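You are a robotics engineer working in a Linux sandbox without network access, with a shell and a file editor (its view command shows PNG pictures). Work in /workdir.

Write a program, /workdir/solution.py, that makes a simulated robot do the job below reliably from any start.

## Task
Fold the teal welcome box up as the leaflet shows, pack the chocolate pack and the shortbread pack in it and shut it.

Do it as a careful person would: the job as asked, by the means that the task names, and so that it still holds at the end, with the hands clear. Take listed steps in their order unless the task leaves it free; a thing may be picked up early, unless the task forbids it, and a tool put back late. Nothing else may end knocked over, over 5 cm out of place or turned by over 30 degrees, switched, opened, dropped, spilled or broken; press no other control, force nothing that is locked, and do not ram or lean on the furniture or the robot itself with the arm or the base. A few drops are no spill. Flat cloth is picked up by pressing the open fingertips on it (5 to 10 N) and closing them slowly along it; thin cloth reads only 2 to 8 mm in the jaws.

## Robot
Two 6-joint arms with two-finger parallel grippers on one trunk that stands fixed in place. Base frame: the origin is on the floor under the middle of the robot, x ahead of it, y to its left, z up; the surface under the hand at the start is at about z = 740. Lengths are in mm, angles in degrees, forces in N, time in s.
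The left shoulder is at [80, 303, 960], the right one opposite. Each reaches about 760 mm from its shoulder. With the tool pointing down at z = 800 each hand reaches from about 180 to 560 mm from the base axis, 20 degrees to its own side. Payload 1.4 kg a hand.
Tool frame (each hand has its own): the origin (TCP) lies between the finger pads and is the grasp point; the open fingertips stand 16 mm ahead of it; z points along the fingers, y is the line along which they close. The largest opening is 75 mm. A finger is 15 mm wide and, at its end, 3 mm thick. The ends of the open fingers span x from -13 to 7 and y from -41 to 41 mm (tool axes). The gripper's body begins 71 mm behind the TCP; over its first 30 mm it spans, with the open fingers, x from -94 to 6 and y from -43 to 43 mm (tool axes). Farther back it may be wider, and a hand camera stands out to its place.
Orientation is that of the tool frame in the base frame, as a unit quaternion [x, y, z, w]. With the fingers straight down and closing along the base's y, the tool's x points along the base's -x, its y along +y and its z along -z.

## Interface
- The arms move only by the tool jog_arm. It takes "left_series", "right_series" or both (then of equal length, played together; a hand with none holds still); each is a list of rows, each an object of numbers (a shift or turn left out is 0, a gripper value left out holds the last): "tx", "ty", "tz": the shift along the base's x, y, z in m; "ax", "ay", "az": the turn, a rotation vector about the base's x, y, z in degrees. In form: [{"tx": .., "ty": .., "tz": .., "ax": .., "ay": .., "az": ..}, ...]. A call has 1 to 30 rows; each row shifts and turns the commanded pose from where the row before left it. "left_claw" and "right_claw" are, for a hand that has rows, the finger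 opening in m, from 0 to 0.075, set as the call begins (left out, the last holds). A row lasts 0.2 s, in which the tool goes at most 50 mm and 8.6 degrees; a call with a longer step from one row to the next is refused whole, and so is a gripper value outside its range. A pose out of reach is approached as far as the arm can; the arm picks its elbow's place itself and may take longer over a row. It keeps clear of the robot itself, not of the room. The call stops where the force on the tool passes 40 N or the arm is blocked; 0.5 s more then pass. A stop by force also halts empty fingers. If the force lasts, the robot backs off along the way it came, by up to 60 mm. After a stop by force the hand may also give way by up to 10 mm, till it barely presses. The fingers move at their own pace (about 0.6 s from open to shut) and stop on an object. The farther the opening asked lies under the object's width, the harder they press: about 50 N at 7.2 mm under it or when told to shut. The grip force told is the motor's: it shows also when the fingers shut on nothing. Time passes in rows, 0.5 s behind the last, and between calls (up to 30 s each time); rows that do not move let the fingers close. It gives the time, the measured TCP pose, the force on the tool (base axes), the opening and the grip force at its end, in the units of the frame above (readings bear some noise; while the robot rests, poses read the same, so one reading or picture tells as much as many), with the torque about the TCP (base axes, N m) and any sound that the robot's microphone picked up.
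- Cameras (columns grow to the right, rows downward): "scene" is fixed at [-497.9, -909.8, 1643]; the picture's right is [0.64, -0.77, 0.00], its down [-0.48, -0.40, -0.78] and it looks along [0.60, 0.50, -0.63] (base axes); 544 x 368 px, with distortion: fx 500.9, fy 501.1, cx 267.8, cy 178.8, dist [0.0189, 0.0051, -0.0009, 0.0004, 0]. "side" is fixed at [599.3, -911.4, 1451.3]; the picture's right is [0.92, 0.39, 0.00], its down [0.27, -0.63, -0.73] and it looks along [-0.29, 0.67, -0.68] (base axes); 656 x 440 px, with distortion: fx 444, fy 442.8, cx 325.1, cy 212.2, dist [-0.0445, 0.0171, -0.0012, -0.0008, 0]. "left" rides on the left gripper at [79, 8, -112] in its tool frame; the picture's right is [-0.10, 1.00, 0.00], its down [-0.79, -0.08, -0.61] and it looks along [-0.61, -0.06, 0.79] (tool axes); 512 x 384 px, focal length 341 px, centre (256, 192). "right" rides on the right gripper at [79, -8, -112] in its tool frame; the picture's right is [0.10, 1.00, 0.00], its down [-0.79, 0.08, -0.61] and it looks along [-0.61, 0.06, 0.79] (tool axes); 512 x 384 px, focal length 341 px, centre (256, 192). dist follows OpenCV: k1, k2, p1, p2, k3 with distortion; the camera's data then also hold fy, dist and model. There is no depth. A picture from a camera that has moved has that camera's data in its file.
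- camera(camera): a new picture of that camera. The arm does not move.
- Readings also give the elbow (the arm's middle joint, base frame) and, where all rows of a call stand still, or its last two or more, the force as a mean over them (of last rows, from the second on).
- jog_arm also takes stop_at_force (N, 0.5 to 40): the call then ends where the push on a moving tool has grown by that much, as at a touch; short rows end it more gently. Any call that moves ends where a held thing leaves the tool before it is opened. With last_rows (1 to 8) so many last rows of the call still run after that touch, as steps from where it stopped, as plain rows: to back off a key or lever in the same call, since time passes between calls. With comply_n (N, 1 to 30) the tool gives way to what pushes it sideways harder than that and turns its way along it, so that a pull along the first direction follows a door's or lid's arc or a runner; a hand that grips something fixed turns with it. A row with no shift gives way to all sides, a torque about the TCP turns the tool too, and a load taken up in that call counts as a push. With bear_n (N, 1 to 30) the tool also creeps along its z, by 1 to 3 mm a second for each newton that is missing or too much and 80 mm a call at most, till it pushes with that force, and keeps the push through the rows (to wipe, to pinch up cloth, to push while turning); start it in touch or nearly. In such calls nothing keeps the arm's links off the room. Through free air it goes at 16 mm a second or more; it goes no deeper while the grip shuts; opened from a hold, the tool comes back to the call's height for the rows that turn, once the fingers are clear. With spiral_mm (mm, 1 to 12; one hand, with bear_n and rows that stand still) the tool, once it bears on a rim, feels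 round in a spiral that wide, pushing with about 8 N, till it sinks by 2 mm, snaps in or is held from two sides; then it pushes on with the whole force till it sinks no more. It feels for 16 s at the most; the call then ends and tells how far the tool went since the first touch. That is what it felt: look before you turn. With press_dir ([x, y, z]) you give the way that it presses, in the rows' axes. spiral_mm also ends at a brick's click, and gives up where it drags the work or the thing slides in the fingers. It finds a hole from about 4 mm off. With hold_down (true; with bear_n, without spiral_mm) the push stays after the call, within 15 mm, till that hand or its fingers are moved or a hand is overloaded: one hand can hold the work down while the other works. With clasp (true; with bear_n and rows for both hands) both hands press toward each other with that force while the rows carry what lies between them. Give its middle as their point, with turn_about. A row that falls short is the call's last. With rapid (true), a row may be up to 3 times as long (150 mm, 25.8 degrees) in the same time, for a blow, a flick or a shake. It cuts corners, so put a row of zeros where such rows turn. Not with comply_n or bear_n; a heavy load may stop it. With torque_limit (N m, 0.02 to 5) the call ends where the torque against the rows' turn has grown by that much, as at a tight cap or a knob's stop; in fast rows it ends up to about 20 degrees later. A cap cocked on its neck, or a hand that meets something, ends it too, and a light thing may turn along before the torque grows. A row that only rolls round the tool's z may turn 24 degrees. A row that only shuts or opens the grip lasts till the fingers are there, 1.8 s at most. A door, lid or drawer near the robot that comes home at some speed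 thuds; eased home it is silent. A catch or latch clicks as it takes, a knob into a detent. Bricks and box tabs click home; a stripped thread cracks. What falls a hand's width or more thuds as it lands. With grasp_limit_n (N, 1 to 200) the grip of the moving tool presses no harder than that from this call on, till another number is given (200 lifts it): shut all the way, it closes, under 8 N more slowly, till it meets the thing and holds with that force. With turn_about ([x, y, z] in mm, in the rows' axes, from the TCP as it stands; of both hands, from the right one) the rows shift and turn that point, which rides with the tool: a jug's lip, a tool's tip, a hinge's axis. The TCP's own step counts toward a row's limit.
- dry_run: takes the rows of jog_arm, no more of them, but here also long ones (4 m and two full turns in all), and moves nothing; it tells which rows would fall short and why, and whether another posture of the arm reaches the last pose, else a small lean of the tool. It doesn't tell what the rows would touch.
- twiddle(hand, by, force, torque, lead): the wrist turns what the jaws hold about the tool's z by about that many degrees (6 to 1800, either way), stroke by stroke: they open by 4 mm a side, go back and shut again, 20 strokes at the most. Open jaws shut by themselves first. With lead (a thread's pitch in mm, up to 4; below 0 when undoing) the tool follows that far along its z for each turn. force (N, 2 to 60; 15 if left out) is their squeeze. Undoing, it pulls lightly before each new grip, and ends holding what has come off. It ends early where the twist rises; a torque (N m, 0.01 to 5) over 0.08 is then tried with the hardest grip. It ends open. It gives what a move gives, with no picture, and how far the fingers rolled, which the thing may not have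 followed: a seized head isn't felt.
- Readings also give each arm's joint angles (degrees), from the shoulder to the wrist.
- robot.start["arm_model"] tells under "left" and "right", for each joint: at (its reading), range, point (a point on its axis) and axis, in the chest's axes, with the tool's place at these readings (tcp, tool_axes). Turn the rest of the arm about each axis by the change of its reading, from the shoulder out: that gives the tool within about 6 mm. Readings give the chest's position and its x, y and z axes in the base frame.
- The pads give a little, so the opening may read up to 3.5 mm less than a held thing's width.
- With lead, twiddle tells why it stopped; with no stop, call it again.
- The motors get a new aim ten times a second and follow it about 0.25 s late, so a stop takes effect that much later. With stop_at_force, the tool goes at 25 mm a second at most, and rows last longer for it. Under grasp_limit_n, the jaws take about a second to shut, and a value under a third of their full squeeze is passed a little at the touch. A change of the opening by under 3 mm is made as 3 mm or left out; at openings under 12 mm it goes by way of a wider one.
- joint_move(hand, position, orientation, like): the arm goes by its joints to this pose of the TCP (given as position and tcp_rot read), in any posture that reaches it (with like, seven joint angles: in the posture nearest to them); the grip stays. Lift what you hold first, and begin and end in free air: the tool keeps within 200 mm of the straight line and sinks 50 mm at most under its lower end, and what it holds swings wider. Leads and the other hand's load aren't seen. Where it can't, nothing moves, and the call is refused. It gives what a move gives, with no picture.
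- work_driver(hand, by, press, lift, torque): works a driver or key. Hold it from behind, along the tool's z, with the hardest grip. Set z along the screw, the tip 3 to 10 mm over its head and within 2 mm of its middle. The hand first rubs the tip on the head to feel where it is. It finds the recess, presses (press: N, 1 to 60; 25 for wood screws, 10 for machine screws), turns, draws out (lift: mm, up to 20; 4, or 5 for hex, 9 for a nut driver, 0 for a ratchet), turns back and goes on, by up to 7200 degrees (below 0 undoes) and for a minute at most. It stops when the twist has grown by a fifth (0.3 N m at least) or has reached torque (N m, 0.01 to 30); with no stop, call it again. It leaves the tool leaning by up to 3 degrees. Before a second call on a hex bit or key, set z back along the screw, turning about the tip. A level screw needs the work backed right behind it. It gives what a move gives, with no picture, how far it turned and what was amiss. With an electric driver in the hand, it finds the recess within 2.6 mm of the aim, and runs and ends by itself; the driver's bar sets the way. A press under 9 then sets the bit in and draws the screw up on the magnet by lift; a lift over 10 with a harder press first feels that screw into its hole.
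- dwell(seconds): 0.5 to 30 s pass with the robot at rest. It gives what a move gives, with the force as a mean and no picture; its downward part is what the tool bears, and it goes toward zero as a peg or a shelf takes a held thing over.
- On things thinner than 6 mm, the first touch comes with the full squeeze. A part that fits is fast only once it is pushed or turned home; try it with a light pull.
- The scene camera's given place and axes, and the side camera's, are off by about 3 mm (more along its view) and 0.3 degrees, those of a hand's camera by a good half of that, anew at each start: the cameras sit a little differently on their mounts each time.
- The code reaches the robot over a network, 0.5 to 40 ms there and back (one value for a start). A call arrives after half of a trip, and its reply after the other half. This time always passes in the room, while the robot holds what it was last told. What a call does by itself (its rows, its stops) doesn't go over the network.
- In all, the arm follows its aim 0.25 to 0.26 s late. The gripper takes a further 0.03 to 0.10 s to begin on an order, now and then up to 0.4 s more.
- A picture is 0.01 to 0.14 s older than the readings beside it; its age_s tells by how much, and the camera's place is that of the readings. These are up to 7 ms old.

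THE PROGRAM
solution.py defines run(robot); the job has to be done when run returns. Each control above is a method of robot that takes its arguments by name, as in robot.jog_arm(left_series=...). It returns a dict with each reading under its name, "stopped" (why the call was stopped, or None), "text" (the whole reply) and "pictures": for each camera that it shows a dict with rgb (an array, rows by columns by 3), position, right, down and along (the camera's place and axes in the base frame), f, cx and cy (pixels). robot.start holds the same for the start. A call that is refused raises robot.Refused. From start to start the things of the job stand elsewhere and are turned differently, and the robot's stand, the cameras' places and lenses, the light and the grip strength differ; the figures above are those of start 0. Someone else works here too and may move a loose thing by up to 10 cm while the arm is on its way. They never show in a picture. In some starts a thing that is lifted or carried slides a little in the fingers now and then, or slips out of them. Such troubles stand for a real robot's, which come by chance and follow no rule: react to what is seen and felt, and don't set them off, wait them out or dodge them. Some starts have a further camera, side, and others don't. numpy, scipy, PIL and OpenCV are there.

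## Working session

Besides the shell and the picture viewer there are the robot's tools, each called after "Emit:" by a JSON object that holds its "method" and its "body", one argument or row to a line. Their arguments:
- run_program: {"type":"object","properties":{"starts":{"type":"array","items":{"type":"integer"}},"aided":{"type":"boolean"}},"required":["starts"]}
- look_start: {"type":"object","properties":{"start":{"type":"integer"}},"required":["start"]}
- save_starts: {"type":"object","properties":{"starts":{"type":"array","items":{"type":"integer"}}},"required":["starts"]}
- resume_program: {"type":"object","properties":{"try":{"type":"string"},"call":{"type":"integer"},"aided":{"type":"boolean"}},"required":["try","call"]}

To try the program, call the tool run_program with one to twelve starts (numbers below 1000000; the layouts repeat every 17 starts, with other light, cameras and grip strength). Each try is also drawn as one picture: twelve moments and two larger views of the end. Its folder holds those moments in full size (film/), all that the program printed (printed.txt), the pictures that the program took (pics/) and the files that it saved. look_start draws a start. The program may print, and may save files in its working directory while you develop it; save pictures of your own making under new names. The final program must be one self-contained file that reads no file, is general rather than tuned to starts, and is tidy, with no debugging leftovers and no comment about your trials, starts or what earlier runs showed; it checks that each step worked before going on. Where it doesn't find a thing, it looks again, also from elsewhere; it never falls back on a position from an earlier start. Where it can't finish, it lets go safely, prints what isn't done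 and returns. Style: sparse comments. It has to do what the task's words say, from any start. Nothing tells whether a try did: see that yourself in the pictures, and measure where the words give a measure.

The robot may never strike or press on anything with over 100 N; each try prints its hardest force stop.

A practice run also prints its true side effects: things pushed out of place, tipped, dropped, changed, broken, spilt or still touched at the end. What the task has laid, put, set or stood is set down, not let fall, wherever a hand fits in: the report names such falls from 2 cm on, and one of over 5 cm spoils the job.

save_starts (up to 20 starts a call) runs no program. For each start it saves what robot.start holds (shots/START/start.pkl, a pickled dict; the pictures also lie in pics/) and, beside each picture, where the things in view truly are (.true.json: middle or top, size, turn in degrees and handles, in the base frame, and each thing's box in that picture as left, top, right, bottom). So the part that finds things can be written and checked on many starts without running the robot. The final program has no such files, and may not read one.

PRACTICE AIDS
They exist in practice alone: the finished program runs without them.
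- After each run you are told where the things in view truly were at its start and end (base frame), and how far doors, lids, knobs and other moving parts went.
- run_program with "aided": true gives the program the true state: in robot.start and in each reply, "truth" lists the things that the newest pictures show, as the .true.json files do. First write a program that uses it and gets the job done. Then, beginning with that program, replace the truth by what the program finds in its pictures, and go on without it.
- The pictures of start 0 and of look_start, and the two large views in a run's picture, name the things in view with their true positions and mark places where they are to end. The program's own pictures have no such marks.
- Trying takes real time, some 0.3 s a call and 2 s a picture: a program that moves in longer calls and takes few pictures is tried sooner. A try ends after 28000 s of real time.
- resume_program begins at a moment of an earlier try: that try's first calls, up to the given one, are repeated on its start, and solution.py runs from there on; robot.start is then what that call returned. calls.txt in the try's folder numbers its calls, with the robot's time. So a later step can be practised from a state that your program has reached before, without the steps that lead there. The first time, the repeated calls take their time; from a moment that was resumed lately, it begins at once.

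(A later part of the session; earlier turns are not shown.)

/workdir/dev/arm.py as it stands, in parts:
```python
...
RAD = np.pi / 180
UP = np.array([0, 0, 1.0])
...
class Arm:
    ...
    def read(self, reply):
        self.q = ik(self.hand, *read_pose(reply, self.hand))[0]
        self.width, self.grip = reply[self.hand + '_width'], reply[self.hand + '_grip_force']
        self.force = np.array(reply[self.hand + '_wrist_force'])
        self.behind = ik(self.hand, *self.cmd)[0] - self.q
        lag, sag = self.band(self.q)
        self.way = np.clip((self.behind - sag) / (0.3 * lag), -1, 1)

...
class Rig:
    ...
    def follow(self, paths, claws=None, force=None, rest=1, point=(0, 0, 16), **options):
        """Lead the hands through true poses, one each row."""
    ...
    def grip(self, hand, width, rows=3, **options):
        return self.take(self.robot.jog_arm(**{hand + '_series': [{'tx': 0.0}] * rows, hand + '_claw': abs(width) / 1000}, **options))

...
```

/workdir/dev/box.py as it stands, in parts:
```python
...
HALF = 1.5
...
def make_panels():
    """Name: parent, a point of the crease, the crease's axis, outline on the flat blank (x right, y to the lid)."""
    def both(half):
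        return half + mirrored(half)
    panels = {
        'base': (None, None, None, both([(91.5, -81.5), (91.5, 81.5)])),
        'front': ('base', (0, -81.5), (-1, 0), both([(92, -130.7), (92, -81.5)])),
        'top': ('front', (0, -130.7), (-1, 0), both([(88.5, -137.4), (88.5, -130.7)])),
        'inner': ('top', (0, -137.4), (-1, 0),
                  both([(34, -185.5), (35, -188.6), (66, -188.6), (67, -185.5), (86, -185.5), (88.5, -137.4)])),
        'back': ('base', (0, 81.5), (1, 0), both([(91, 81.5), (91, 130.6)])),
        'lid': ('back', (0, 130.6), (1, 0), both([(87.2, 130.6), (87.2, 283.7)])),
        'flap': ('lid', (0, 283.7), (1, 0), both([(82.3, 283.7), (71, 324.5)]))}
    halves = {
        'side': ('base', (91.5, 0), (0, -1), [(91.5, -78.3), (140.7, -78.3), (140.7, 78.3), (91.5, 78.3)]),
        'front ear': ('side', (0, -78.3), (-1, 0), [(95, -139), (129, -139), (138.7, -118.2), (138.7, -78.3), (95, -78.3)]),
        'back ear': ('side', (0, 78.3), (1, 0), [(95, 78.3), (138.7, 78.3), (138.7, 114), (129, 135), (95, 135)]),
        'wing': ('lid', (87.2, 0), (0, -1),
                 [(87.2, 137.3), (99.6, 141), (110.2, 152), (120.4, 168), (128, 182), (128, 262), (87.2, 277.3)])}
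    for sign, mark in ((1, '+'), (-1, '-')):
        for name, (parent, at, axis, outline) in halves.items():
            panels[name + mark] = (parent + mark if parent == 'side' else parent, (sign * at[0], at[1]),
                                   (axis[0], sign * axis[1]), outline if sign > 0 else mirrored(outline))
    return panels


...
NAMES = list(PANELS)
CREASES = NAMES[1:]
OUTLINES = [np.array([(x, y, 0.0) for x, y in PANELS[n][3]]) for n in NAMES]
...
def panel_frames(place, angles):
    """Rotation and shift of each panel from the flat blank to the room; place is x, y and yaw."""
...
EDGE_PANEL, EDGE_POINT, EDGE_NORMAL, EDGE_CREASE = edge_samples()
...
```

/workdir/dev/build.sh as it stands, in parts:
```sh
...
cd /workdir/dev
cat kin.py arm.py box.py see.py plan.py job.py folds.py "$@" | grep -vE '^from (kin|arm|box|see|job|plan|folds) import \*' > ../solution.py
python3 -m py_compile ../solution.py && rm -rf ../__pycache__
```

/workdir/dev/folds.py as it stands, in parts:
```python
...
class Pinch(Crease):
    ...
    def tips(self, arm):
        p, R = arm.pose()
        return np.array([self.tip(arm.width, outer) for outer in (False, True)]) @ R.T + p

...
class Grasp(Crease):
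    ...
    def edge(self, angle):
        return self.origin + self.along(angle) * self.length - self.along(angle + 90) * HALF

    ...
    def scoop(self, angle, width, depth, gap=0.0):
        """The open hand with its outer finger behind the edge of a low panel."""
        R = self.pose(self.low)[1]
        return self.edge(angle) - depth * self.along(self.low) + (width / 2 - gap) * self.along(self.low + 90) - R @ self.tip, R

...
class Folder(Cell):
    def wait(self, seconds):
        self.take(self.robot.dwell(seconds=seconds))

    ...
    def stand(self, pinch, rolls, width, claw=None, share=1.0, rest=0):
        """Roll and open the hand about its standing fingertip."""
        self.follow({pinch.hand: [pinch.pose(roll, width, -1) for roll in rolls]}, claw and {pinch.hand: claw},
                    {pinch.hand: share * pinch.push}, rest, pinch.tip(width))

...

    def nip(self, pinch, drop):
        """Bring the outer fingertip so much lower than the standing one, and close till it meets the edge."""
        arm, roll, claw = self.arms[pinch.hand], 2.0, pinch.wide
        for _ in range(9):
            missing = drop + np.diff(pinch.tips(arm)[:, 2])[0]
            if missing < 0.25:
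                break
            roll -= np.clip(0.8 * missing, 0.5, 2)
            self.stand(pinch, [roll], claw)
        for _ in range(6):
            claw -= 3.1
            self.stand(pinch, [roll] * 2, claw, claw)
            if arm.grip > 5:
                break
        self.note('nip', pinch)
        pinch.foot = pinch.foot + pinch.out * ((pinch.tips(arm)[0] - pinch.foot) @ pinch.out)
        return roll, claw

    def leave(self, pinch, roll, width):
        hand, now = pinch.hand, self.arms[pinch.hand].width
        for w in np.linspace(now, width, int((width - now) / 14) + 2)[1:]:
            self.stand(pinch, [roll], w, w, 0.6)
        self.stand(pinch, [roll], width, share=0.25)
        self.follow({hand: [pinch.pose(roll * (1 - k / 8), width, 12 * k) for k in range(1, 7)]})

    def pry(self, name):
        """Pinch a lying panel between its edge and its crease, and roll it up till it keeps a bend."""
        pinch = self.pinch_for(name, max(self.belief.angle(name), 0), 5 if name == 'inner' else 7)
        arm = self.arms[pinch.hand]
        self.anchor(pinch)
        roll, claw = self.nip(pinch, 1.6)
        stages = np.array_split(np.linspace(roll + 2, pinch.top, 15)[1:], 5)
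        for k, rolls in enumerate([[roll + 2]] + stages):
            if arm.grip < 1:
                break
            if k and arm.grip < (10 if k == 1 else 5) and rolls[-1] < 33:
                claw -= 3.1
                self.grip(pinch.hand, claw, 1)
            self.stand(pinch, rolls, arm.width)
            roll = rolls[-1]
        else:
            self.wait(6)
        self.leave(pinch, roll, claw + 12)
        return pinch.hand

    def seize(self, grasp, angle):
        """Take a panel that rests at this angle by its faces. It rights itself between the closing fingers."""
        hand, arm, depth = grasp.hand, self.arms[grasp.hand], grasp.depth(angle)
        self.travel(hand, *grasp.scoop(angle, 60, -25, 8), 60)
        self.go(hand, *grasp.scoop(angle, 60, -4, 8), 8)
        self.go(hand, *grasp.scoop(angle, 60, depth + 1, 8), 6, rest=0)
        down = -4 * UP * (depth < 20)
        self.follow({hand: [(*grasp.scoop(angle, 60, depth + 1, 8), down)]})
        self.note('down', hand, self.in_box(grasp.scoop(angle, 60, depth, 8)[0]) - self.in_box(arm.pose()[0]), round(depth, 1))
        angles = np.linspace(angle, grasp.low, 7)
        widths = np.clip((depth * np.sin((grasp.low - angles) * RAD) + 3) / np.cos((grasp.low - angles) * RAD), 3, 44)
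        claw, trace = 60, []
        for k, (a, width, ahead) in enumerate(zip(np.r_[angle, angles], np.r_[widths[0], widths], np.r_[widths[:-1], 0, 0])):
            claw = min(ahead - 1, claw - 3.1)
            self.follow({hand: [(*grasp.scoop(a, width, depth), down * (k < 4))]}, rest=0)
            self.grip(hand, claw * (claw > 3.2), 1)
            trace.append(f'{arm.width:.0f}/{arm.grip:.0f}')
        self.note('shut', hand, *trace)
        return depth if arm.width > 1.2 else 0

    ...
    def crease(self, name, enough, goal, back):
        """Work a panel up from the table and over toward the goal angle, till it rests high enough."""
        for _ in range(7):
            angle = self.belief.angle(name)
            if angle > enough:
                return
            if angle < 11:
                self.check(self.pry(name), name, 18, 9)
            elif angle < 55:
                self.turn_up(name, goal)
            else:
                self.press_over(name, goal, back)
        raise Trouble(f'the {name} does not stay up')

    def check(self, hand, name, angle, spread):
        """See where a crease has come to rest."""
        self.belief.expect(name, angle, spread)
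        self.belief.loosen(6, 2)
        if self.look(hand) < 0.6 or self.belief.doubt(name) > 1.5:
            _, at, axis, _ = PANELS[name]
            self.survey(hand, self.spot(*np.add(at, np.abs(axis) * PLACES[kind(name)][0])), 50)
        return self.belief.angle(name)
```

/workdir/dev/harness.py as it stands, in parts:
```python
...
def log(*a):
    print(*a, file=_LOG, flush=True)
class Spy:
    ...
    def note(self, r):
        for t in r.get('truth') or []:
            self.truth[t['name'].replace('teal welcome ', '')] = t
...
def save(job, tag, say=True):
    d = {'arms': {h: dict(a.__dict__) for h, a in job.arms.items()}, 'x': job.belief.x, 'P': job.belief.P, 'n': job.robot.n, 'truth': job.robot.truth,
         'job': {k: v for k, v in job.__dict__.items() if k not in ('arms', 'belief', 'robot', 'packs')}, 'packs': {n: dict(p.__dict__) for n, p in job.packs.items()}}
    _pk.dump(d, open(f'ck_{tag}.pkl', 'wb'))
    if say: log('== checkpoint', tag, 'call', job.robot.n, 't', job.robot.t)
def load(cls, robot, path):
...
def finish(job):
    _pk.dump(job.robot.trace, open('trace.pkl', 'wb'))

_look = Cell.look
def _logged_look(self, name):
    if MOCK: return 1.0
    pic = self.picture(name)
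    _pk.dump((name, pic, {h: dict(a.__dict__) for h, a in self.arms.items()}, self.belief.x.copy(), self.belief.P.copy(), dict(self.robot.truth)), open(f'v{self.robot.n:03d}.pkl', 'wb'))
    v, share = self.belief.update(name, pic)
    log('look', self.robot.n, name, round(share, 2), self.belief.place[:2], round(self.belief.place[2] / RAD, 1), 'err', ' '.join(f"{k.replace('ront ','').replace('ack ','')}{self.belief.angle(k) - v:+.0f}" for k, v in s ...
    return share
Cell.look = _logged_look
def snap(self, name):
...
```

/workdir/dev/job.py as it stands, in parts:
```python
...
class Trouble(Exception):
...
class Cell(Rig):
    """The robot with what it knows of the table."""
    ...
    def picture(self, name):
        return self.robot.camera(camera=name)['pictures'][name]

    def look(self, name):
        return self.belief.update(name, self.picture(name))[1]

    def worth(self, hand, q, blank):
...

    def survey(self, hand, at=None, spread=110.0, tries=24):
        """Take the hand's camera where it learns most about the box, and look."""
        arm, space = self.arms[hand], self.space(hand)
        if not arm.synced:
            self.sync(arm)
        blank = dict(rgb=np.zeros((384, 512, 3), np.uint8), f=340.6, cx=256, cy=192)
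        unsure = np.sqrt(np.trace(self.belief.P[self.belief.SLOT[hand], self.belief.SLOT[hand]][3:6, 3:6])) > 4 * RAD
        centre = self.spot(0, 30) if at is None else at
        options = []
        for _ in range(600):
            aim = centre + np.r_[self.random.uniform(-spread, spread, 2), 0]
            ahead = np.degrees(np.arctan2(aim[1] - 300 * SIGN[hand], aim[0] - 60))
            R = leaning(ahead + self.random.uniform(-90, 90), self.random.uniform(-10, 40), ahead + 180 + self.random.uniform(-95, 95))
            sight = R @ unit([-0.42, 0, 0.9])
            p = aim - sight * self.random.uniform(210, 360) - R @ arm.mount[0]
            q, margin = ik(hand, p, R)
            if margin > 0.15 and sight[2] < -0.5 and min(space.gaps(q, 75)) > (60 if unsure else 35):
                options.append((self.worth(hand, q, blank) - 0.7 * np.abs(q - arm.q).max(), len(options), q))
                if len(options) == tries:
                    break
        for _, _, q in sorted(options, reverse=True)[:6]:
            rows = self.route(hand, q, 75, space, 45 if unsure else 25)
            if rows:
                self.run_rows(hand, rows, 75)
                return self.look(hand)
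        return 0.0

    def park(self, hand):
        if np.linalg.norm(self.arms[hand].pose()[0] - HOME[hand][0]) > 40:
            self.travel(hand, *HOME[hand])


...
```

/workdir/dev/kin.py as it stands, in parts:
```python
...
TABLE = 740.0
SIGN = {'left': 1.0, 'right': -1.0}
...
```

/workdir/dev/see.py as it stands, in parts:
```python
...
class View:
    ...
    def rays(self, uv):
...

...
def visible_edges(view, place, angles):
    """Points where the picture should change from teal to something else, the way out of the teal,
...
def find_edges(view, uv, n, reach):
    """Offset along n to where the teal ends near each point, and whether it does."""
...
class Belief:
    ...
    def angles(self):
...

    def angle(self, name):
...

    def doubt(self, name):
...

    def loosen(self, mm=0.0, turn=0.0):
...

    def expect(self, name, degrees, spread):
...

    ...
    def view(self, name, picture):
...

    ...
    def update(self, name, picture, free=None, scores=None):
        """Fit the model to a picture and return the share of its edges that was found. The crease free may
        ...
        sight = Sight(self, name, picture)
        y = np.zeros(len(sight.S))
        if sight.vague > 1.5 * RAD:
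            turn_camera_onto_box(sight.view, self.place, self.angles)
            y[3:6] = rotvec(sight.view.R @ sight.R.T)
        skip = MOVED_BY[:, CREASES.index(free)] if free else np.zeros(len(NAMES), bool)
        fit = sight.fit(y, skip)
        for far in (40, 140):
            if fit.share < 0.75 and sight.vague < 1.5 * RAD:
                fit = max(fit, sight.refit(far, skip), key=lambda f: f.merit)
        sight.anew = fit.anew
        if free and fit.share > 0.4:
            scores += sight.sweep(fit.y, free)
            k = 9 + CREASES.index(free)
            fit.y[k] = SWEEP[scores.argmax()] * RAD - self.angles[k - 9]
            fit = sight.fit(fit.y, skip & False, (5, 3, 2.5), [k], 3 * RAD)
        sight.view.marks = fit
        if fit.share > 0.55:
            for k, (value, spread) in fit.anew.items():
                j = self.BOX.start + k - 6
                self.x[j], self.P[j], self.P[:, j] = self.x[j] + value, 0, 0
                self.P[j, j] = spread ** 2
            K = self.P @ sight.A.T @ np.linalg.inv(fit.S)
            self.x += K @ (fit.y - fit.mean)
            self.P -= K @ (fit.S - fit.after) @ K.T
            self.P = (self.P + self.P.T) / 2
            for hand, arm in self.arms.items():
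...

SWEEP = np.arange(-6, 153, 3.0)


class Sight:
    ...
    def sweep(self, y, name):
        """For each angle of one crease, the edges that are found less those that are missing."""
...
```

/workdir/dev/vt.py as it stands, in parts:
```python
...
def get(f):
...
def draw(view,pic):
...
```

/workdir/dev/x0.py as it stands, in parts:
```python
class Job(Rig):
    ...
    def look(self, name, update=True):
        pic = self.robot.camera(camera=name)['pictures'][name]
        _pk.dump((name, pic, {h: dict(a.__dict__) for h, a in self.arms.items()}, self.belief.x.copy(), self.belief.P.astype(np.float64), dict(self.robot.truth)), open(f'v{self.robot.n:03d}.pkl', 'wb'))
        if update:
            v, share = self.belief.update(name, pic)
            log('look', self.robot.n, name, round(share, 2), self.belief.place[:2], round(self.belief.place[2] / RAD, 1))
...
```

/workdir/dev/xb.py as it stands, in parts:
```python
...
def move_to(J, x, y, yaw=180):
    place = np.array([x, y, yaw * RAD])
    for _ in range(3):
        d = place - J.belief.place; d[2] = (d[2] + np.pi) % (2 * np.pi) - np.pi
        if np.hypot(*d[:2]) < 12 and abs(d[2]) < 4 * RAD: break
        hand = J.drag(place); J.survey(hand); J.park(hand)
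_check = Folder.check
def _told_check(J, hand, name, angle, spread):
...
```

```bash
cd /workdir/dev; python3 vt.py 037 038 031 | tr '|' '\n' | awk '/\//{split($(NF-1),a,"/"); d=a[1]-a[2]; if (d>2.5||d<-2.5||$2<0.75) print; next} $2<0.75{print}' | tr '\n' '|'; python3 - <<'E'
from vt import *
ims=[]
for r,n in (('039',275),('039',392),('039',525),('039',394)):
    name,pic,B,T,box=get(glob.glob('/workdir/runs/%s*/v%d.pkl'%(r,n))[0]); free=max(CREASES,key=B.doubt); free=free if B.doubt(free)>5 else None
    v,s=B.update(name,pic,free,np.zeros(len(SWEEP))); ims.append(draw(v,pic))
cv2.imwrite('/tmp/s.png',np.vstack([np.hstack(ims[:2]),np.hstack(ims[2:])]))
E
```

```text
 314 0.65 n113 d4 r0.11 side- 12/12 m19 | 316 0.68 n87 d3 r0.15 | 335 0.83 n64 d7 r0.33 side- 150/80 m1 | 387 0.97 n281 d5 r0.32 flap 79/82 m56 | 479 0.99 n76 d5 r0.21 flap 138/82 m0 | 599 0.00 n0 d4 flap 96/86 m0 | 296 0.48 n64 d2 side- 84/75 m27 | 347 0.74 n98 d5 r0.19 side- 76/75 m45 | 399 0.54 n74 d5 side- 84/75 m28 | 116 0.82 n67 d5 r0.27 wing- -4/0 m10 | 234 0.74 n137 d5 r0.38 wing- 78/76 m5 | 417 0.85 n79 d18 r0.28 side+ 87/75 m27 | 440 0.98 n66 d4 r0.25 wing+ 7/0 m8 | 466 0.98 n62 d4 r0.25 wing+ 13/4 m14 | 490 0.94 n115 d4 r0.23 wing+ 20/16 m7 | 502 0.70 n148 d7 r0.40 wing+ 75/15 m0 |
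```

View /tmp/s.png

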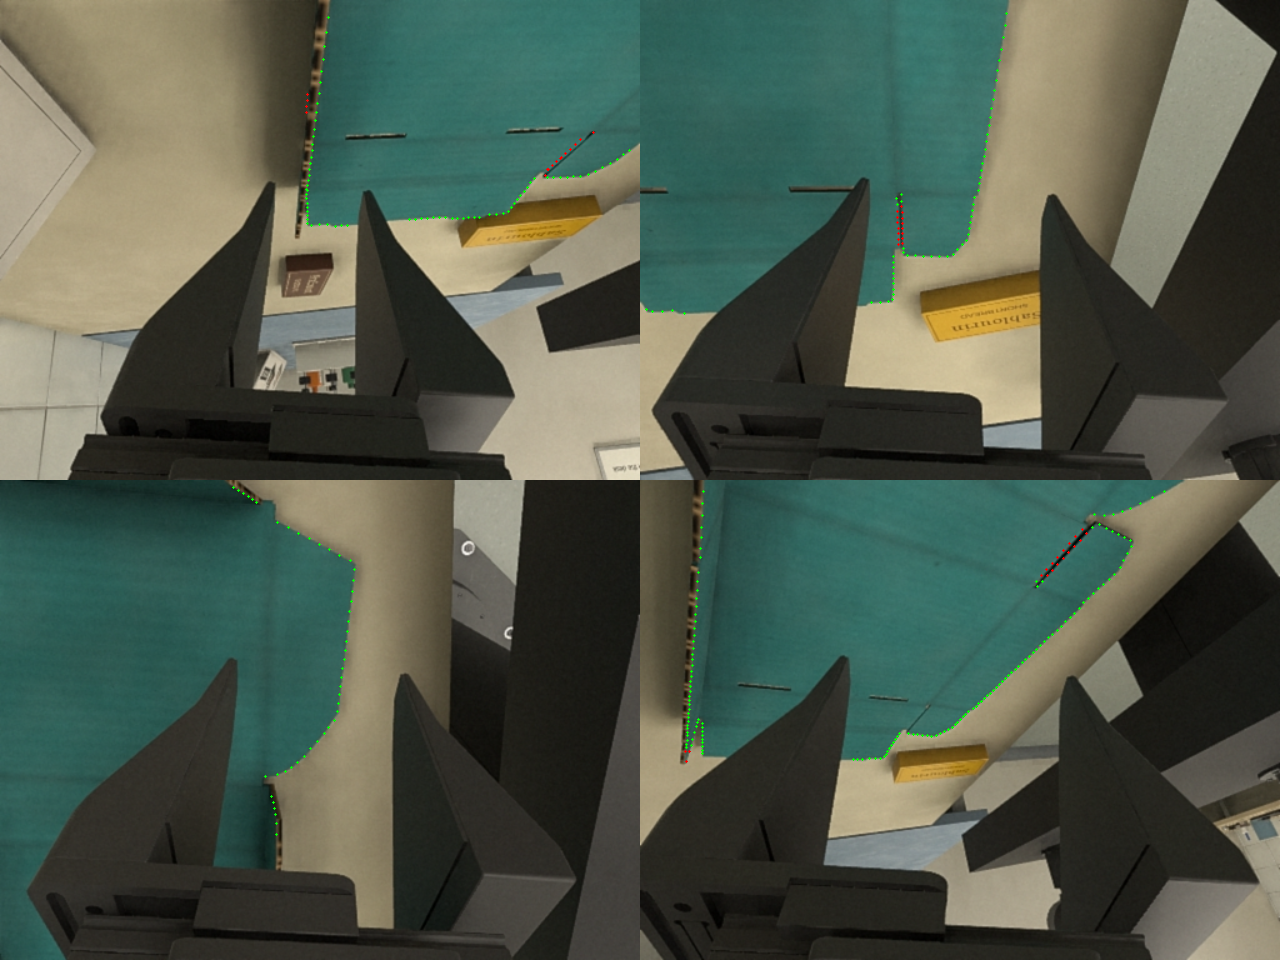

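```bash
cd /workdir/dev; cat > vt2.py <<'E'
from vt import *
import see, collections
acc=collections.defaultdict(list)
for f in sorted(glob.glob('/workdir/runs/03[6-9]*/v*.pkl'))[::2]:
    name,pic,B,T,box=get(f)
    if name not in SIGN: continue
    for n,a in T.items(): B.expect(n,a,1)
    v,share=B.update(name,pic)
    if share<.7: continue
    uv,n,J,panel=visible_edges(v,B.place,B.angles)
    off,found=find_edges(v,uv,n,np.full(len(uv),4.))
    Rs,ts=panel_frames(B.place,B.angles)
    for p,nn,o,fo,k in zip(uv,n,off,found,panel):
        if not fo: continue
        def loc(q):
            d=v.rays(q)@Rs[k]; c=(v.C-ts[k])@Rs[k]; s=(HALF*np.sign(c[2])-c[2])/d[2]; return (c+s*d)[:2],abs(d[2])/np.linalg.norm(d)
        a,steep=loc(p); b,_=loc(p+nn*o)
        if steep<.5: continue
        m=np.flatnonzero(EDGE_PANEL==k); i=m[np.linalg.norm(EDGE_POINT[m,:2]-a,axis=1).argmin()]
        if np.linalg.norm(EDGE_POINT[i,:2]-a)>.6: continue
        N=EDGE_NORMAL[i,:2]; acc[(NAMES[k].strip('+-'),abs(round(N[0],1)),round(N[1],1),abs(round(EDGE_POINT[i,:2]@N)))].append((b-a)@N)
for k in sorted(acc):
    if len(acc[k])>15: print(k,len(acc[k]),'%.2f +- %.2f'%(np.median(acc[k]),np.std(acc[k])))
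E
python3 vt2.py | sed 's/np.float64//g'
```

```text
('back', (1.0), (-0.0), 91) 158 0.11 +- 0.29
('back ear', (0.0), (1.0), 135) 183 0.01 +- 0.17
('back ear', (0.9), (0.4), 174) 122 -0.08 +- 0.20
('back ear', (1.0), (-0.0), 95) 206 -0.12 +- 0.32
('back ear', (1.0), (-0.0), 139) 142 -0.03 +- 0.17
('flap', (0.0), (-1.0), 284) 70 -0.26 +- 0.12
('flap', (0.0), (1.0), 324) 193 -0.01 +- 0.31
('flap', (1.0), (0.3), 155) 89 -0.07 +- 0.57
('front ear', (0.0), (-1.0), 139) 65 -0.01 +- 0.31
('front ear', (0.9), (-0.4), 176) 36 -0.01 +- 0.16
('front ear', (1.0), (-0.0), 95) 39 -0.21 +- 0.47
('front ear', (1.0), (-0.0), 139) 63 0.05 +- 0.20
('inner', (0.0), (-1.0), 186) 163 0.01 +- 0.34
('inner', (0.0), (-1.0), 189) 105 -0.09 +- 0.30
('inner', (1.0), (-0.1), 96) 223 -0.02 +- 0.21
('side', (1.0), (-0.0), 141) 371 -0.04 +- 0.13
('wing', (0.3), (-1.0), 107) 45 -0.09 +- 0.35
('wing', (0.4), (0.9), 290) 184 0.05 +- 0.42
('wing', (0.7), (-0.7), 26) 87 -0.05 +- 0.19
('wing', (0.8), (-0.5), 11) 93 0.24 +- 0.22
('wing', (0.9), (-0.5), 26) 80 -0.03 +- 0.18
('wing', (1.0), (-0.0), 128) 341 -0.01 +- 0.12
```

```bash
cd /workdir/dev; sed -i 's/both(\[(92, -130.7), (92, -81.5)\])/both([(93.5, -130.7), (93.5, -81.5)])/' box.py; sed -i 's/\[::2\]:/:/' vt2.py; python3 vt2.py | sed 's/np.float64//g' | grep -E "'front'|'base'|'lid'"; python3 vt.py 037 038 | tr '|' '\n' | awk '$2<0.8{print}' | tr '\n' '|'; python3 - <<'E'
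from vt import *
ims=[]
for r,n in (('037',314),('038',296)):
    name,pic,B,T,box=get(glob.glob('/workdir/runs/%s*/v%d.pkl'%(r,n))[0]); free=max(CREASES,key=B.doubt); free=free if B.doubt(free)>5 else None
    v,s=B.update(name,pic,free,np.zeros(len(SWEEP))); ims.append(draw(v,pic))
cv2.imwrite('/tmp/s.png',np.hstack(ims))
E
```

```text
 599 0.00 n0 d4 flap 96/86 m0 | 296 0.69 n45 d11 r0.24 side- 93/75 m28 | 399 0.74 n53 d12 r0.17 side- 92/75 m29 |
```

View /tmp/s.png

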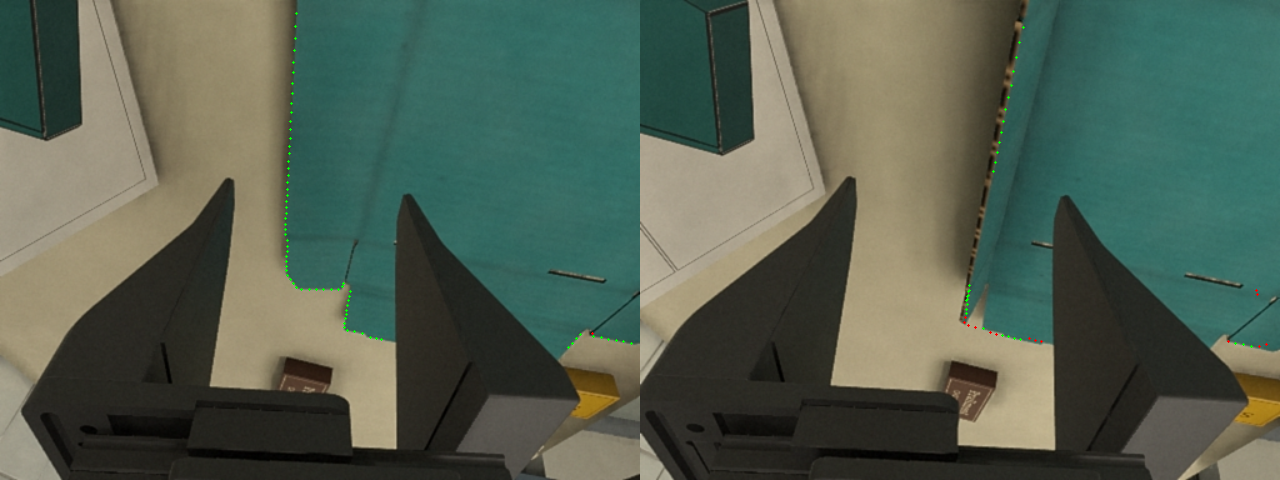

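```bash
cd /workdir/dev; python3 - <<'E'
s=open('see.py').read()
s=s.replace('''        if free and fit.share > 0.4:
            scores += sight.sweep(fit.y, free)
            k = 9 + CREASES.index(free)
            fit.y[k] = SWEEP[scores.argmax()] * RAD - self.angles[k - 9]
            fit = sight.fit(fit.y, skip & False, (5, 3, 2.5), [k], 3 * RAD)
        sight.view.marks = fit
        if fit.share > 0.55:
''','''        if free and fit.share > 0.5:
            total, k = scores + sight.sweep(fit.y, free), 9 + CREASES.index(free)
            fit.y[k] = SWEEP[total.argmax()] * RAD - self.angles[k - 9]
            fit = sight.fit(fit.y, skip & False, (5, 3, 2.5), [k], 4 * RAD)
            if fit.share > SURE:
                scores[:] = total
        sight.view.marks = fit
        if fit.share > SURE:
''').replace("SWEEP = np.arange(-6, 153, 3.0)\n","SWEEP = np.arange(-6, 153, 3.0)\nSURE = 0.72\n").replace("if fit.share < 0.75 and sight.vague","if fit.share < 0.82 and sight.vague")
open('see.py','w').write(s)
s=open('job.py').read()
s=s.replace('''    def look(self, name):
        return self.belief.update(name, self.picture(name))[1]
''','''    def look(self, name, *sweep):
        return self.belief.update(name, self.picture(name), *sweep)[1] > SURE
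''').replace("def survey(self, hand, at=None, spread=110.0, tries=24):","def survey(self, hand, at=None, spread=110.0, sweep=(), tries=24):").replace('''                return self.look(hand)
        return 0.0
''','''                return self.look(hand, *sweep)
        return False

    def locate(self, hand, at=None, spread=110.0):
        for _ in range(4):
            if self.survey(hand, at, spread):
                return
            self.belief.loosen(5, 2)
            at, spread = None, 110.0
        raise Trouble('the box is not to be seen where it was')

    def check(self, hand, name, angle, spread=10.0):
        """See where a crease has come to rest."""
        self.belief.expect(name, angle, spread)
        self.belief.loosen(6, 2)
        k, scores = NAMES.index(name), np.zeros(len(SWEEP))
        for tries in range(5):
            R, t = (part[k] for part in panel_frames(self.belief.place, self.belief.angles))
            seen = self.survey(hand, (R @ OUTLINES[k].mean(0) + t) * [1, 1, 0] + TABLE * UP, 45 + 15 * tries, (name, scores))
            lead = scores.max() - scores[np.abs(SWEEP - SWEEP[scores.argmax()]) > 12].max()
            if seen and lead > 16 - 4 * tries and self.belief.doubt(name) < 2 + tries:
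                return self.belief.angle(name)
            self.belief.expect(name, self.belief.angle(name), spread)
        raise Trouble(f'the {name} is not to be seen')
''')
open('job.py','w').write(s)
s=open('folds.py').read()
s=s[:s.index("    def check(")].rstrip()+"\n"
a=s.index("    def nip("); b=s.index("    def leave(")
s=s[:a]+'''    def nip(self, pinch):
        """Bring the outer fingertip down till it all but touches the table, and close till it meets the edge."""
        arm, roll, claw, drop = self.arms[pinch.hand], 2.0, pinch.wide, 1.6
        for _ in range(26):
            before = pinch.tips(arm)
            missing = drop - before[0, 2] + before[1, 2]
            if missing > 0.25 and claw == pinch.wide and roll > -9 or missing < -1.2 and claw == pinch.wide:
                roll -= np.sign(missing) * np.clip(0.8 * abs(missing), 0.5, 2)
                self.stand(pinch, [roll], claw)
                continue
            claw -= 3.1
            self.stand(pinch, [roll] * 2, claw, claw)
            inner, outer = (pinch.tips(arm) - before) @ pinch.out
            self.note(' nip', pinch, round(roll, 1))
            if arm.grip > 5:
                return roll, claw
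            if inner > 0.5 - outer or claw < pinch.length - 6:
                drop += 1 if claw < pinch.length - 6 else -0.9
                roll, claw = roll + 2.5, pinch.wide
                self.stand(pinch, [roll] * 2, claw, claw)
                if abs((pinch.tips(arm)[0] - pinch.foot) @ pinch.out) > 5:
                    break
        return roll, claw

'''+s[b:]
a=s.index("        roll, claw = self.nip(pinch, 1.6)"); b=s.index("    def seize(")
s=s[:a]+'''        roll, claw = self.nip(pinch)
        pinch.foot = pinch.foot + pinch.out * ((pinch.tips(arm)[0] - pinch.foot) @ pinch.out)
        trace = []
        for k, ahead in enumerate(np.linspace(roll + 2, pinch.top, 9)):
            if arm.grip < 1.5:
                break
            roll = ahead
            self.stand(pinch, [roll - 2 * (k > 0), roll], arm.width)
            while k == 0 and 3 < arm.grip < 10 and arm.width > pinch.length + 1.5:
                claw -= 3.1
                self.grip(pinch.hand, claw, 2)
            trace.append(f'{arm.width:.0f}/{arm.grip:.0f}')
        self.note(f' roll {roll:.0f}', None, *trace)
        self.wait(6 if roll > 10 else 0.5)
        self.leave(pinch, roll, claw + 12)
        return self.check(pinch.hand, name, 18)

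'''+s[b:]
s=s.replace("self.check(self.pry(name), name, 18, 9)","self.pry(name)")
s=s.replace('''            self.follow({hand: [(*grasp.scoop(a, width, depth), down * (k < 4))]}, rest=0)
            self.grip(hand, claw * (claw > 3.2), 1)
''','''            self.follow({hand: [(*grasp.scoop(a, width, depth), down * (k < 4))]}, {hand: claw * (claw > 3.2)}, rest=0)
''').replace('''        self.note('shut', hand, *trace)
''','''        self.grip(hand, 0, 2)
        self.note('shut', hand, *trace)
''')
open('folds.py','w').write(s)
s=open('harness.py').read()
s=s.replace("def _logged_look(self, name):\n    if MOCK: return 1.0","def _logged_look(self, name, *sweep):\n    if MOCK: return True").replace("self.belief.update(name, pic)","self.belief.update(name, pic, *sweep)").replace("    return share\n","    return share > SURE\n")
open('harness.py','w').write(s)
s=open('xb.py').read()
s=s[:s.index("_check = Folder.check")]+'''_check = Cell.check
def _told_check(J, hand, name, angle, spread=10.0):
    if MOCK: J.survey(hand); J.belief.expect(name, angle, 1.5); return angle
    n = J.robot.n; _check(J, hand, name, angle, spread)
    log('   seen', name, round(J.belief.angle(name)), 'true', round(J.robot.angles().get(name, -99)), 'in', J.robot.n - n, 'ck', J.robot.n); save(J, J.robot.n, False)
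    return J.belief.angle(name)
Cell.check = _told_check
'''
s=s.replace("J.survey(hand); J.park(hand)","J.locate(hand)")
open('xb.py','w').write(s)
E
cat > x11.py <<'E'
def run(robot):
    J = load(Folder, robot, '/workdir/runs/039_start10/ck_332.pkl'); robot = J.robot
    try:
        J.belief.loosen(8, 2); J.locate('right')
        move_to(J, 418, -25)
        J.crease('side+', 78, 140, 32); J.crease('wing+', 87, 150, 34)
        J.park('left'); J.park('right'); save(J, 'all')
    except Trouble as e: log(e)
    finally: finish(J)
E
./build.sh harness.py xb.py x11.py && python3 mock.py
```

```text
mock calls 149 sim 183 real 23
```

Emit:
{"method": "resume_program", "body": {
  "try": "039_start10",
  "call": 332,
  "aided": true
}}

```text
start 10: the program ran to its end; ended at 1016 s after 279 calls; force stops 2, the hardest at 40 N; side effects: none; picture: runs/040_start10/film.png
truly, at the start (base frame, mm): teal welcome box middle [354.0, -43.0, 741.0], turned 177.0 degrees; chocolate pack middle [479.0, 314.0, 749.0], turned 81.0 degrees; teal welcome box inside top [354.0, -45.0, 743.0], turned 177.0 degrees; shortbread pack middle [265.0, 203.0, 750.0], turned 0.0 degrees; teal welcome box right side middle [238.0, -37.0, 741.0], turned to 0.0 degrees (shut 90.0, open 0.0); teal welcome box inner wall middle [363.0, 118.0, 741.0], turned to 0.0 degrees (shut 90.0, open 0.0); teal welcome box right front ear middle [244.0, 70.0, 741.0], turned to -0.0 degrees (shut 90.0, open 0.0); teal welcome box wall top middle [362.0, 91.0, 741.0], turned to -0.0 degrees (shut 90.0, open 0.0); teal welcome box right back ear middle [232.0, -142.0, 741.0], turned to 0.0 degrees (shut 90.0, open 0.0); teal welcome box front wall middle [360.0, 63.0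, 741.0], turned to -0.0 degrees (shut 90.0, open 0.0); teal welcome box back wall middle [348.0, -150.0, 741.0], turned to -0.0 degrees (shut 90.0, open 0.0); teal welcome box left side middle [470.0, -50.0, 741.0], turned to 0.0 degrees (shut 90.0, open 0.0); teal welcome box right lid wing middle [237.0, -248.0, 741.0], turned to 0.0 degrees (shut 90.0, open 0.0); teal welcome box left front ear middle [476.0, 57.0, 741.0], turned to -0.0 degrees (shut 90.0, open 0.0); teal welcome box left back ear middle [464.0, -155.0, 741.0], turned to 0.0 degrees (shut 90.0, open 0.0); teal welcome box lid middle [342.0, -250.0, 741.0], turned to 0.0 degrees (shut 90.0, open 0.0)
truly, at the end (base frame, mm): teal welcome box middle [493.0, -51.0, 742.0], turned 169.0 degrees; chocolate pack middle [479.0, 314.0, 749.0], turned 81.0 degrees; teal welcome box inside top [492.0, -53.0, 743.0], turned 169.0 degrees; shortbread pack middle [265.0, 207.0, 750.0], turned 4.0 degrees; teal welcome box right lid wing middle [367.0, -242.0, 760.0], turned to 86.5 degrees (shut 90.0, open 0.0); teal welcome box lid flap middle [440.0, -333.0, 761.0], turned to 81.3 degrees (shut 90.0, open 0.0); teal welcome box lid middle [454.0, -255.0, 741.0], turned to 0.1 degrees (shut 90.0, open 0.0); teal welcome box right back ear middle [379.0, -137.0, 766.0], turned to -0.8 degrees (shut 90.0, open 0.0); teal welcome box left lid wing middle [540.0, -274.0, 760.0], turned to 88.8 degrees (shut 90.0, open 0.0); teal welcome box back wall middle [473.0, -156.0, 742.0], turned to -0.1 degrees (shut 90.0, open 0.0); teal welcome box left back ear middle [568.0, -173.0, 766.0], turned to -0.8 degrees (shut 90.0, open 0.0); teal welcome box right side middle [398.0, -33.0, 766.0], turned to 79.8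 degrees (shut 90.0, open 0.0); leaflet middle [684.0, -190.0, 873.0], turned -97.0 degrees; teal welcome box left side middle [587.0, -69.0, 766.0], turned to 80.0 degrees (shut 90.0, open 0.0); teal welcome box right front ear middle [418.0, 72.0, 766.0], turned to -0.8 degrees (shut 90.0, open 0.0); teal welcome box front wall middle [512.0, 53.0, 742.0], turned to 0.0 degrees (shut 90.0, open 0.0)
truly, parts that move: teal welcome box right side turns from 90 (shut) to 0 (open) degrees: 0 at the start, 0 to 136.3 on the way, 79.8 at the end; teal welcome box inner wall turns from 90 (shut) to 0 (open) degrees: 0 at the start, 0 to 11.5 on the way, 11.5 at the end; teal welcome box right front ear turns from 90 (shut) to 0 (open) degrees: -0 at the start, -3.7 to 0.6 on the way, -0.8 at the end; teal welcome box wall top turns from 90 (shut) to 0 (open) degrees: -0 at the start, -0 to 0.2 on the way, 0.1 at the end; teal welcome box right back ear turns from 90 (shut) to 0 (open) degrees: 0 at the start, -3.6 to 1.3 on the way, -0.8 at the end; teal welcome box front wall turns from 90 (shut) to 0 (open) degrees: -0 at the start, -0.1 to 0.9 on the way, 0 at the end; teal welcome box back wall turns from 90 (shut) to 0 (open) degrees: -0 at the start, -0.6 to 1.8 on the way, -0.1 at the end; teal welcome box left side turns from 90 (shut) to 0 (open) degrees: 0 at the start, 0 to 137 on the way, 80 at the end
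```

```bash
cd /workdir; dev/L 120 60 's/ T \([0-9]*,-*[0-9]*\) y/ \1 y/; s/ tip \[[^]]*\]//; s/; the commanded.*//' | grep -vE '^[0-9]+ (down)'
```

```text
040_start10
391 take hold of the side+  ('right', -1, 30, -35, 65, 130) 1 434,-28 y170 
   ! 400 jog_arm stopped in row 2 (right hand): the held thing left the tool
405 shut w 2.0 16/0 13/5 12/17 11/25 3/58 2/58 2/57 2/57 446,-31 y169 z744 t2 side+=56
406 bend 130 w 1.8 448,-30 y171 side+=124
408 bend 81 w 1.8 440,-31 y170 side+=79
look 412 right 0.99 [440.1 -27.7] 169.7 err  | 441,-32 y170 side+=74
   seen side+ 74 true 74 in 2 ck 412
412 bend the side+  ('right', -1, 25, 0, 36, 32) 1 441,-32 y170 
431  over 138 in -31.9 -2.9 out -13.4 10.1 w 19.6 g 2.5 F 19 441,-31 y170 side+=135
433  over 148 in -28.3 -3.0 out -12.5 8.4 w 16.5 g 4.8 F 18 441,-31 y170 fear+=-3 bear+=-3
look 442 right 0.99 [440.3 -28.1] 169.7 err  | 441,-32 y170 side+=81 fear+=-1 bear+=-1
   seen side+ 80 true 81 in 2 ck 442
442 bend the wing+  ('right', -1, 12, 222, 36, 7) 1 441,-32 y170 
454  nip in -4.4 -0.5 out 44.9 -2.2 w 46.4 g 0.1 F 19 -2.5 440,-32 y170 
455  nip in -3.9 -0.5 out 43.8 -2.2 w 44.7 g 7.3 F 18 -2.5 440,-32 y170 
465  roll 36  42/10 42/10 42/8 42/8 42/6 42/5 41/3 41/2 40/0 440,-32 y170 wing+=15
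look 471 right 0.97 [437.4 -28.1] 169.6 err  | 439,-33 y169 
   seen wing+ 14 true 15 in 2 ck 471
471 take hold of the wing+  ('right', -1, 0, 205, 72, 120) 0.95 439,-33 y169 
   ! 476 jog_arm stopped in row 1 (right hand): the force on the tool passed its limit at 40 N (the readings are from af
   ! 481 jog_arm stopped in row 1 (right hand): the held thing left the tool
   ! 483 jog_arm stopped in row 1 (right hand): the held thing left the tool
487 shut w 0.0 49/0 14/0 10/2 8/4 4/5 0/45 0/45 0/45 455,-29 y170 
look 491 right 0.72 [437.4 -28.1] 169.6 err wing+-3 | 455,-29 y170 
look 493 right 0.95 [452.3 -24.3] 170.3 err  | 455,-29 y170 
   seen wing+ 17 true 16 in 4 ck 493
493 take hold of the wing+  ('right', -1, 0, 222, 65, 120) 0.94 455,-29 y170 
   ! 498 jog_arm stopped in row 1 (right hand): the held thing left the tool
   ! 502 jog_arm stopped in row 1 (right hand): the held thing left the tool
508 shut w 0.0 16/2 14/11 13/29 6/1 3/0 0/44 0/45 0/45 467,-34 y170 
look 512 right 0.98 [463.8 -29.8] 170.2 err  | 467,-34 y170 
   seen wing+ 15 true 14 in 2 ck 512
512 take hold of the wing+  ('right', -1, 0, 222, 65, 110) 1 467,-34 y170 
525 shut w 6.2 16/0 12/6 11/13 9/28 6/14 6/13 6/13 6/13 475,-34 y172 z747 t4 wing+=30
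526 bend 110 w 4.8 501,-37 y171 wing+=61
528 bend 68 w 2.2 479,-41 y170 wing+=52
look 532 right 0.98 [478.4 -37.8] 169.9 err  | 480,-42 y170 wing+=36
   seen wing+ 36 true 36 in 2 ck 532
532 take hold of the wing+  ('right', -1, 0, 222, 65, 110) 1 480,-42 y170 
   ! 540 jog_arm stopped in row 1 (right hand): the held thing left the tool
546 shut w 2.2 13/0 11/4 8/8 6/2 2/48 2/48 2/48 2/48 499,-43 y170 wing+=58
547 bend 110 w 2.2 506,-44 y170 wing+=101
549 bend 68 w 2.0 493,-51 y170 wing+=66
look 553 right 0.98 [491.2 -46.2] 169.8 err  | 494,-51 y169 wing+=59
   seen wing+ 59 true 59 in 2 ck 553
553 bend the wing+  ('right', -1, 12, 222, 24, 34) 1 494,-51 y169 
572  over 147 in -28.1 -2.3 out -7.1 7.7 w 20.2 g 4.0 F 17 493,-51 y169 wing+=119
look 581 right 0.95 [492.2 -46.1] 169.7 err  | 493,-51 y169 wing+=70
   seen wing+ 70 true 70 in 2 ck 581
581 bend the wing+  ('right', -1, 12, 222, 24, 34) 1 493,-51 y169 
600  over 147 in -30.8 -2.4 out -10.2 7.3 w 19.8 g 2.6 F 17 493,-51 y169 wing+=134
602  over 158 in -28.6 -2.4 out -12.6 5.2 w 14.7 g 0.8 F 17 493,-51 y169 wing+=145
look 611 right 0.94 [490.9 -47. ] 169.7 err  | 493,-51 y169 wing+=86
   seen wing+ 86 true 86 in 2 ck 611
the wing+ does not stay up
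```

```bash
cd /workdir/dev; python3 - <<'E'
import pickle,numpy as np
np.set_printoptions(precision=1,suppress=True)
for run,a,b in (('040',473,477),('039',281,284)):
  t=pickle.load(open('/workdir/runs/%s_start10/trace.pkl'%run,'rb'))
  for n,name,k,r,_ in t:
    if a<=n<=b: print(n,name,k.get('right_claw'),[np.round(np.array(list(x.values()))*[1e3,1e3,1e3,1,1,1],1).tolist() for x in k.get('right_series',[])][-2:],r['right_position'],r['right_wrist_force'],r['right_width'],r['right_joint angles'] if n==b else '', r['text'].split('\n')[0][:330] if r['stopped'] else '')
E
grep -E 'force on|down' /workdir/runs/040_start10/log.txt | cut -c1-100
```

```text
473 jog_arm None [[2.1, -0.4, -6.5, 0.0, -0.0, 0.0], [0.0, 0.0, 0.0, 0.0, 0.0, 0.0]] [285.9, -213.6, 772.6] [-1.5, 2.4, 5.1] 59.8  
474 jog_arm None [[1.4, -0.3, -4.4, 0.0, -0.0, 0.0], [3.4, 1.0, -3.7, 0.2, -0.3, 0.0]] [287.3, -215.6, 762.2] [-3.3, 0.5, 9.5] 59.8  
475 jog_arm None [[-9.3, -1.5, -5.0, 0.2, 2.2, 0.0], [0.0, 0.0, 0.0, 0.0, 0.0, 0.0]] [286.5, -215.1, 761.5] [-4.4, 0.8, 15.4] 59.6  
476 jog_arm 0.019481682849753088 [[-11.4, -2.9, -0.3, -2.0, -1.5, -1.9]] [289.3, -216.4, 761.2] [0.5, 1.4, -1.0] 48.8  time: 788.7
477 joint_move None [] [289.6, -216.7, 761.4] [-0.3, -0.3, 0.8] 48.8 [34.4, 15.3, 0.0, 149.6, 1.3, 100.6, -44.6] 
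281 jog_arm None [[0.2, 2.1, -4.3, 0.0, -0.0, 0.0], [0.2, 2.1, -4.3, 0.0, -0.0, 0.0]] [331.6, -333.6, 774.2] [-1.3, -4.6, 11.7] 59.8  
282 jog_arm None [[-6.9, -3.0, -6.4, -1.5, 1.6, 0.1], [0.0, 0.0, 0.0, 0.0, 0.0, 0.0]] [331.5, -334.5, 773.1] [-0.4, -6.3, 13.9] 59.6  
283 jog_arm None [[7.3, -13.0, 3.4, 2.0, -1.8, 1.4]] [331.5, -338.2, 774.3] [-4.9, 5.0, 13.6] 59.4  
284 jog_arm 0.017443442029976247 [[0.0, 0.0, 0.0, 0.0, 0.0, 0.0]] [328.4, -334.6, 769.7] [-0.6, -0.7, 0.8] 36.1 [-26.6, 25.4, 0.0, 134.9, 12.7, 55.0, -10.3] time: 466.4
395 down tip [118.4 -46.8  16.7] w 59.8 [-1.   6.5 -3.5] 9.9 T 434,-28 y170 
475 down tip [106.4 212.    9.2] w 59.6 [-2.9 -2.  -1.5] 9.2 T 439,-33 y169 
   ! 476 jog_arm stopped in row 1 (right hand): the force on the tool passed its limit at 40 N (the 
497 down tip [104.6 213.4  12.3] w 59.6 [-2.8  2.5 -1.8] 11.7 T 455,-29 y170 
516 down tip [104.1 213.5  12.7] w 59.8 [-1.1  2.4 -2.1] 9.8 T 467,-34 y170 
536 down tip [ 91.  226.6  15.8] w 60.1 [ 1.7  0.3 -0.5] 20 T 480,-42 y170 
```

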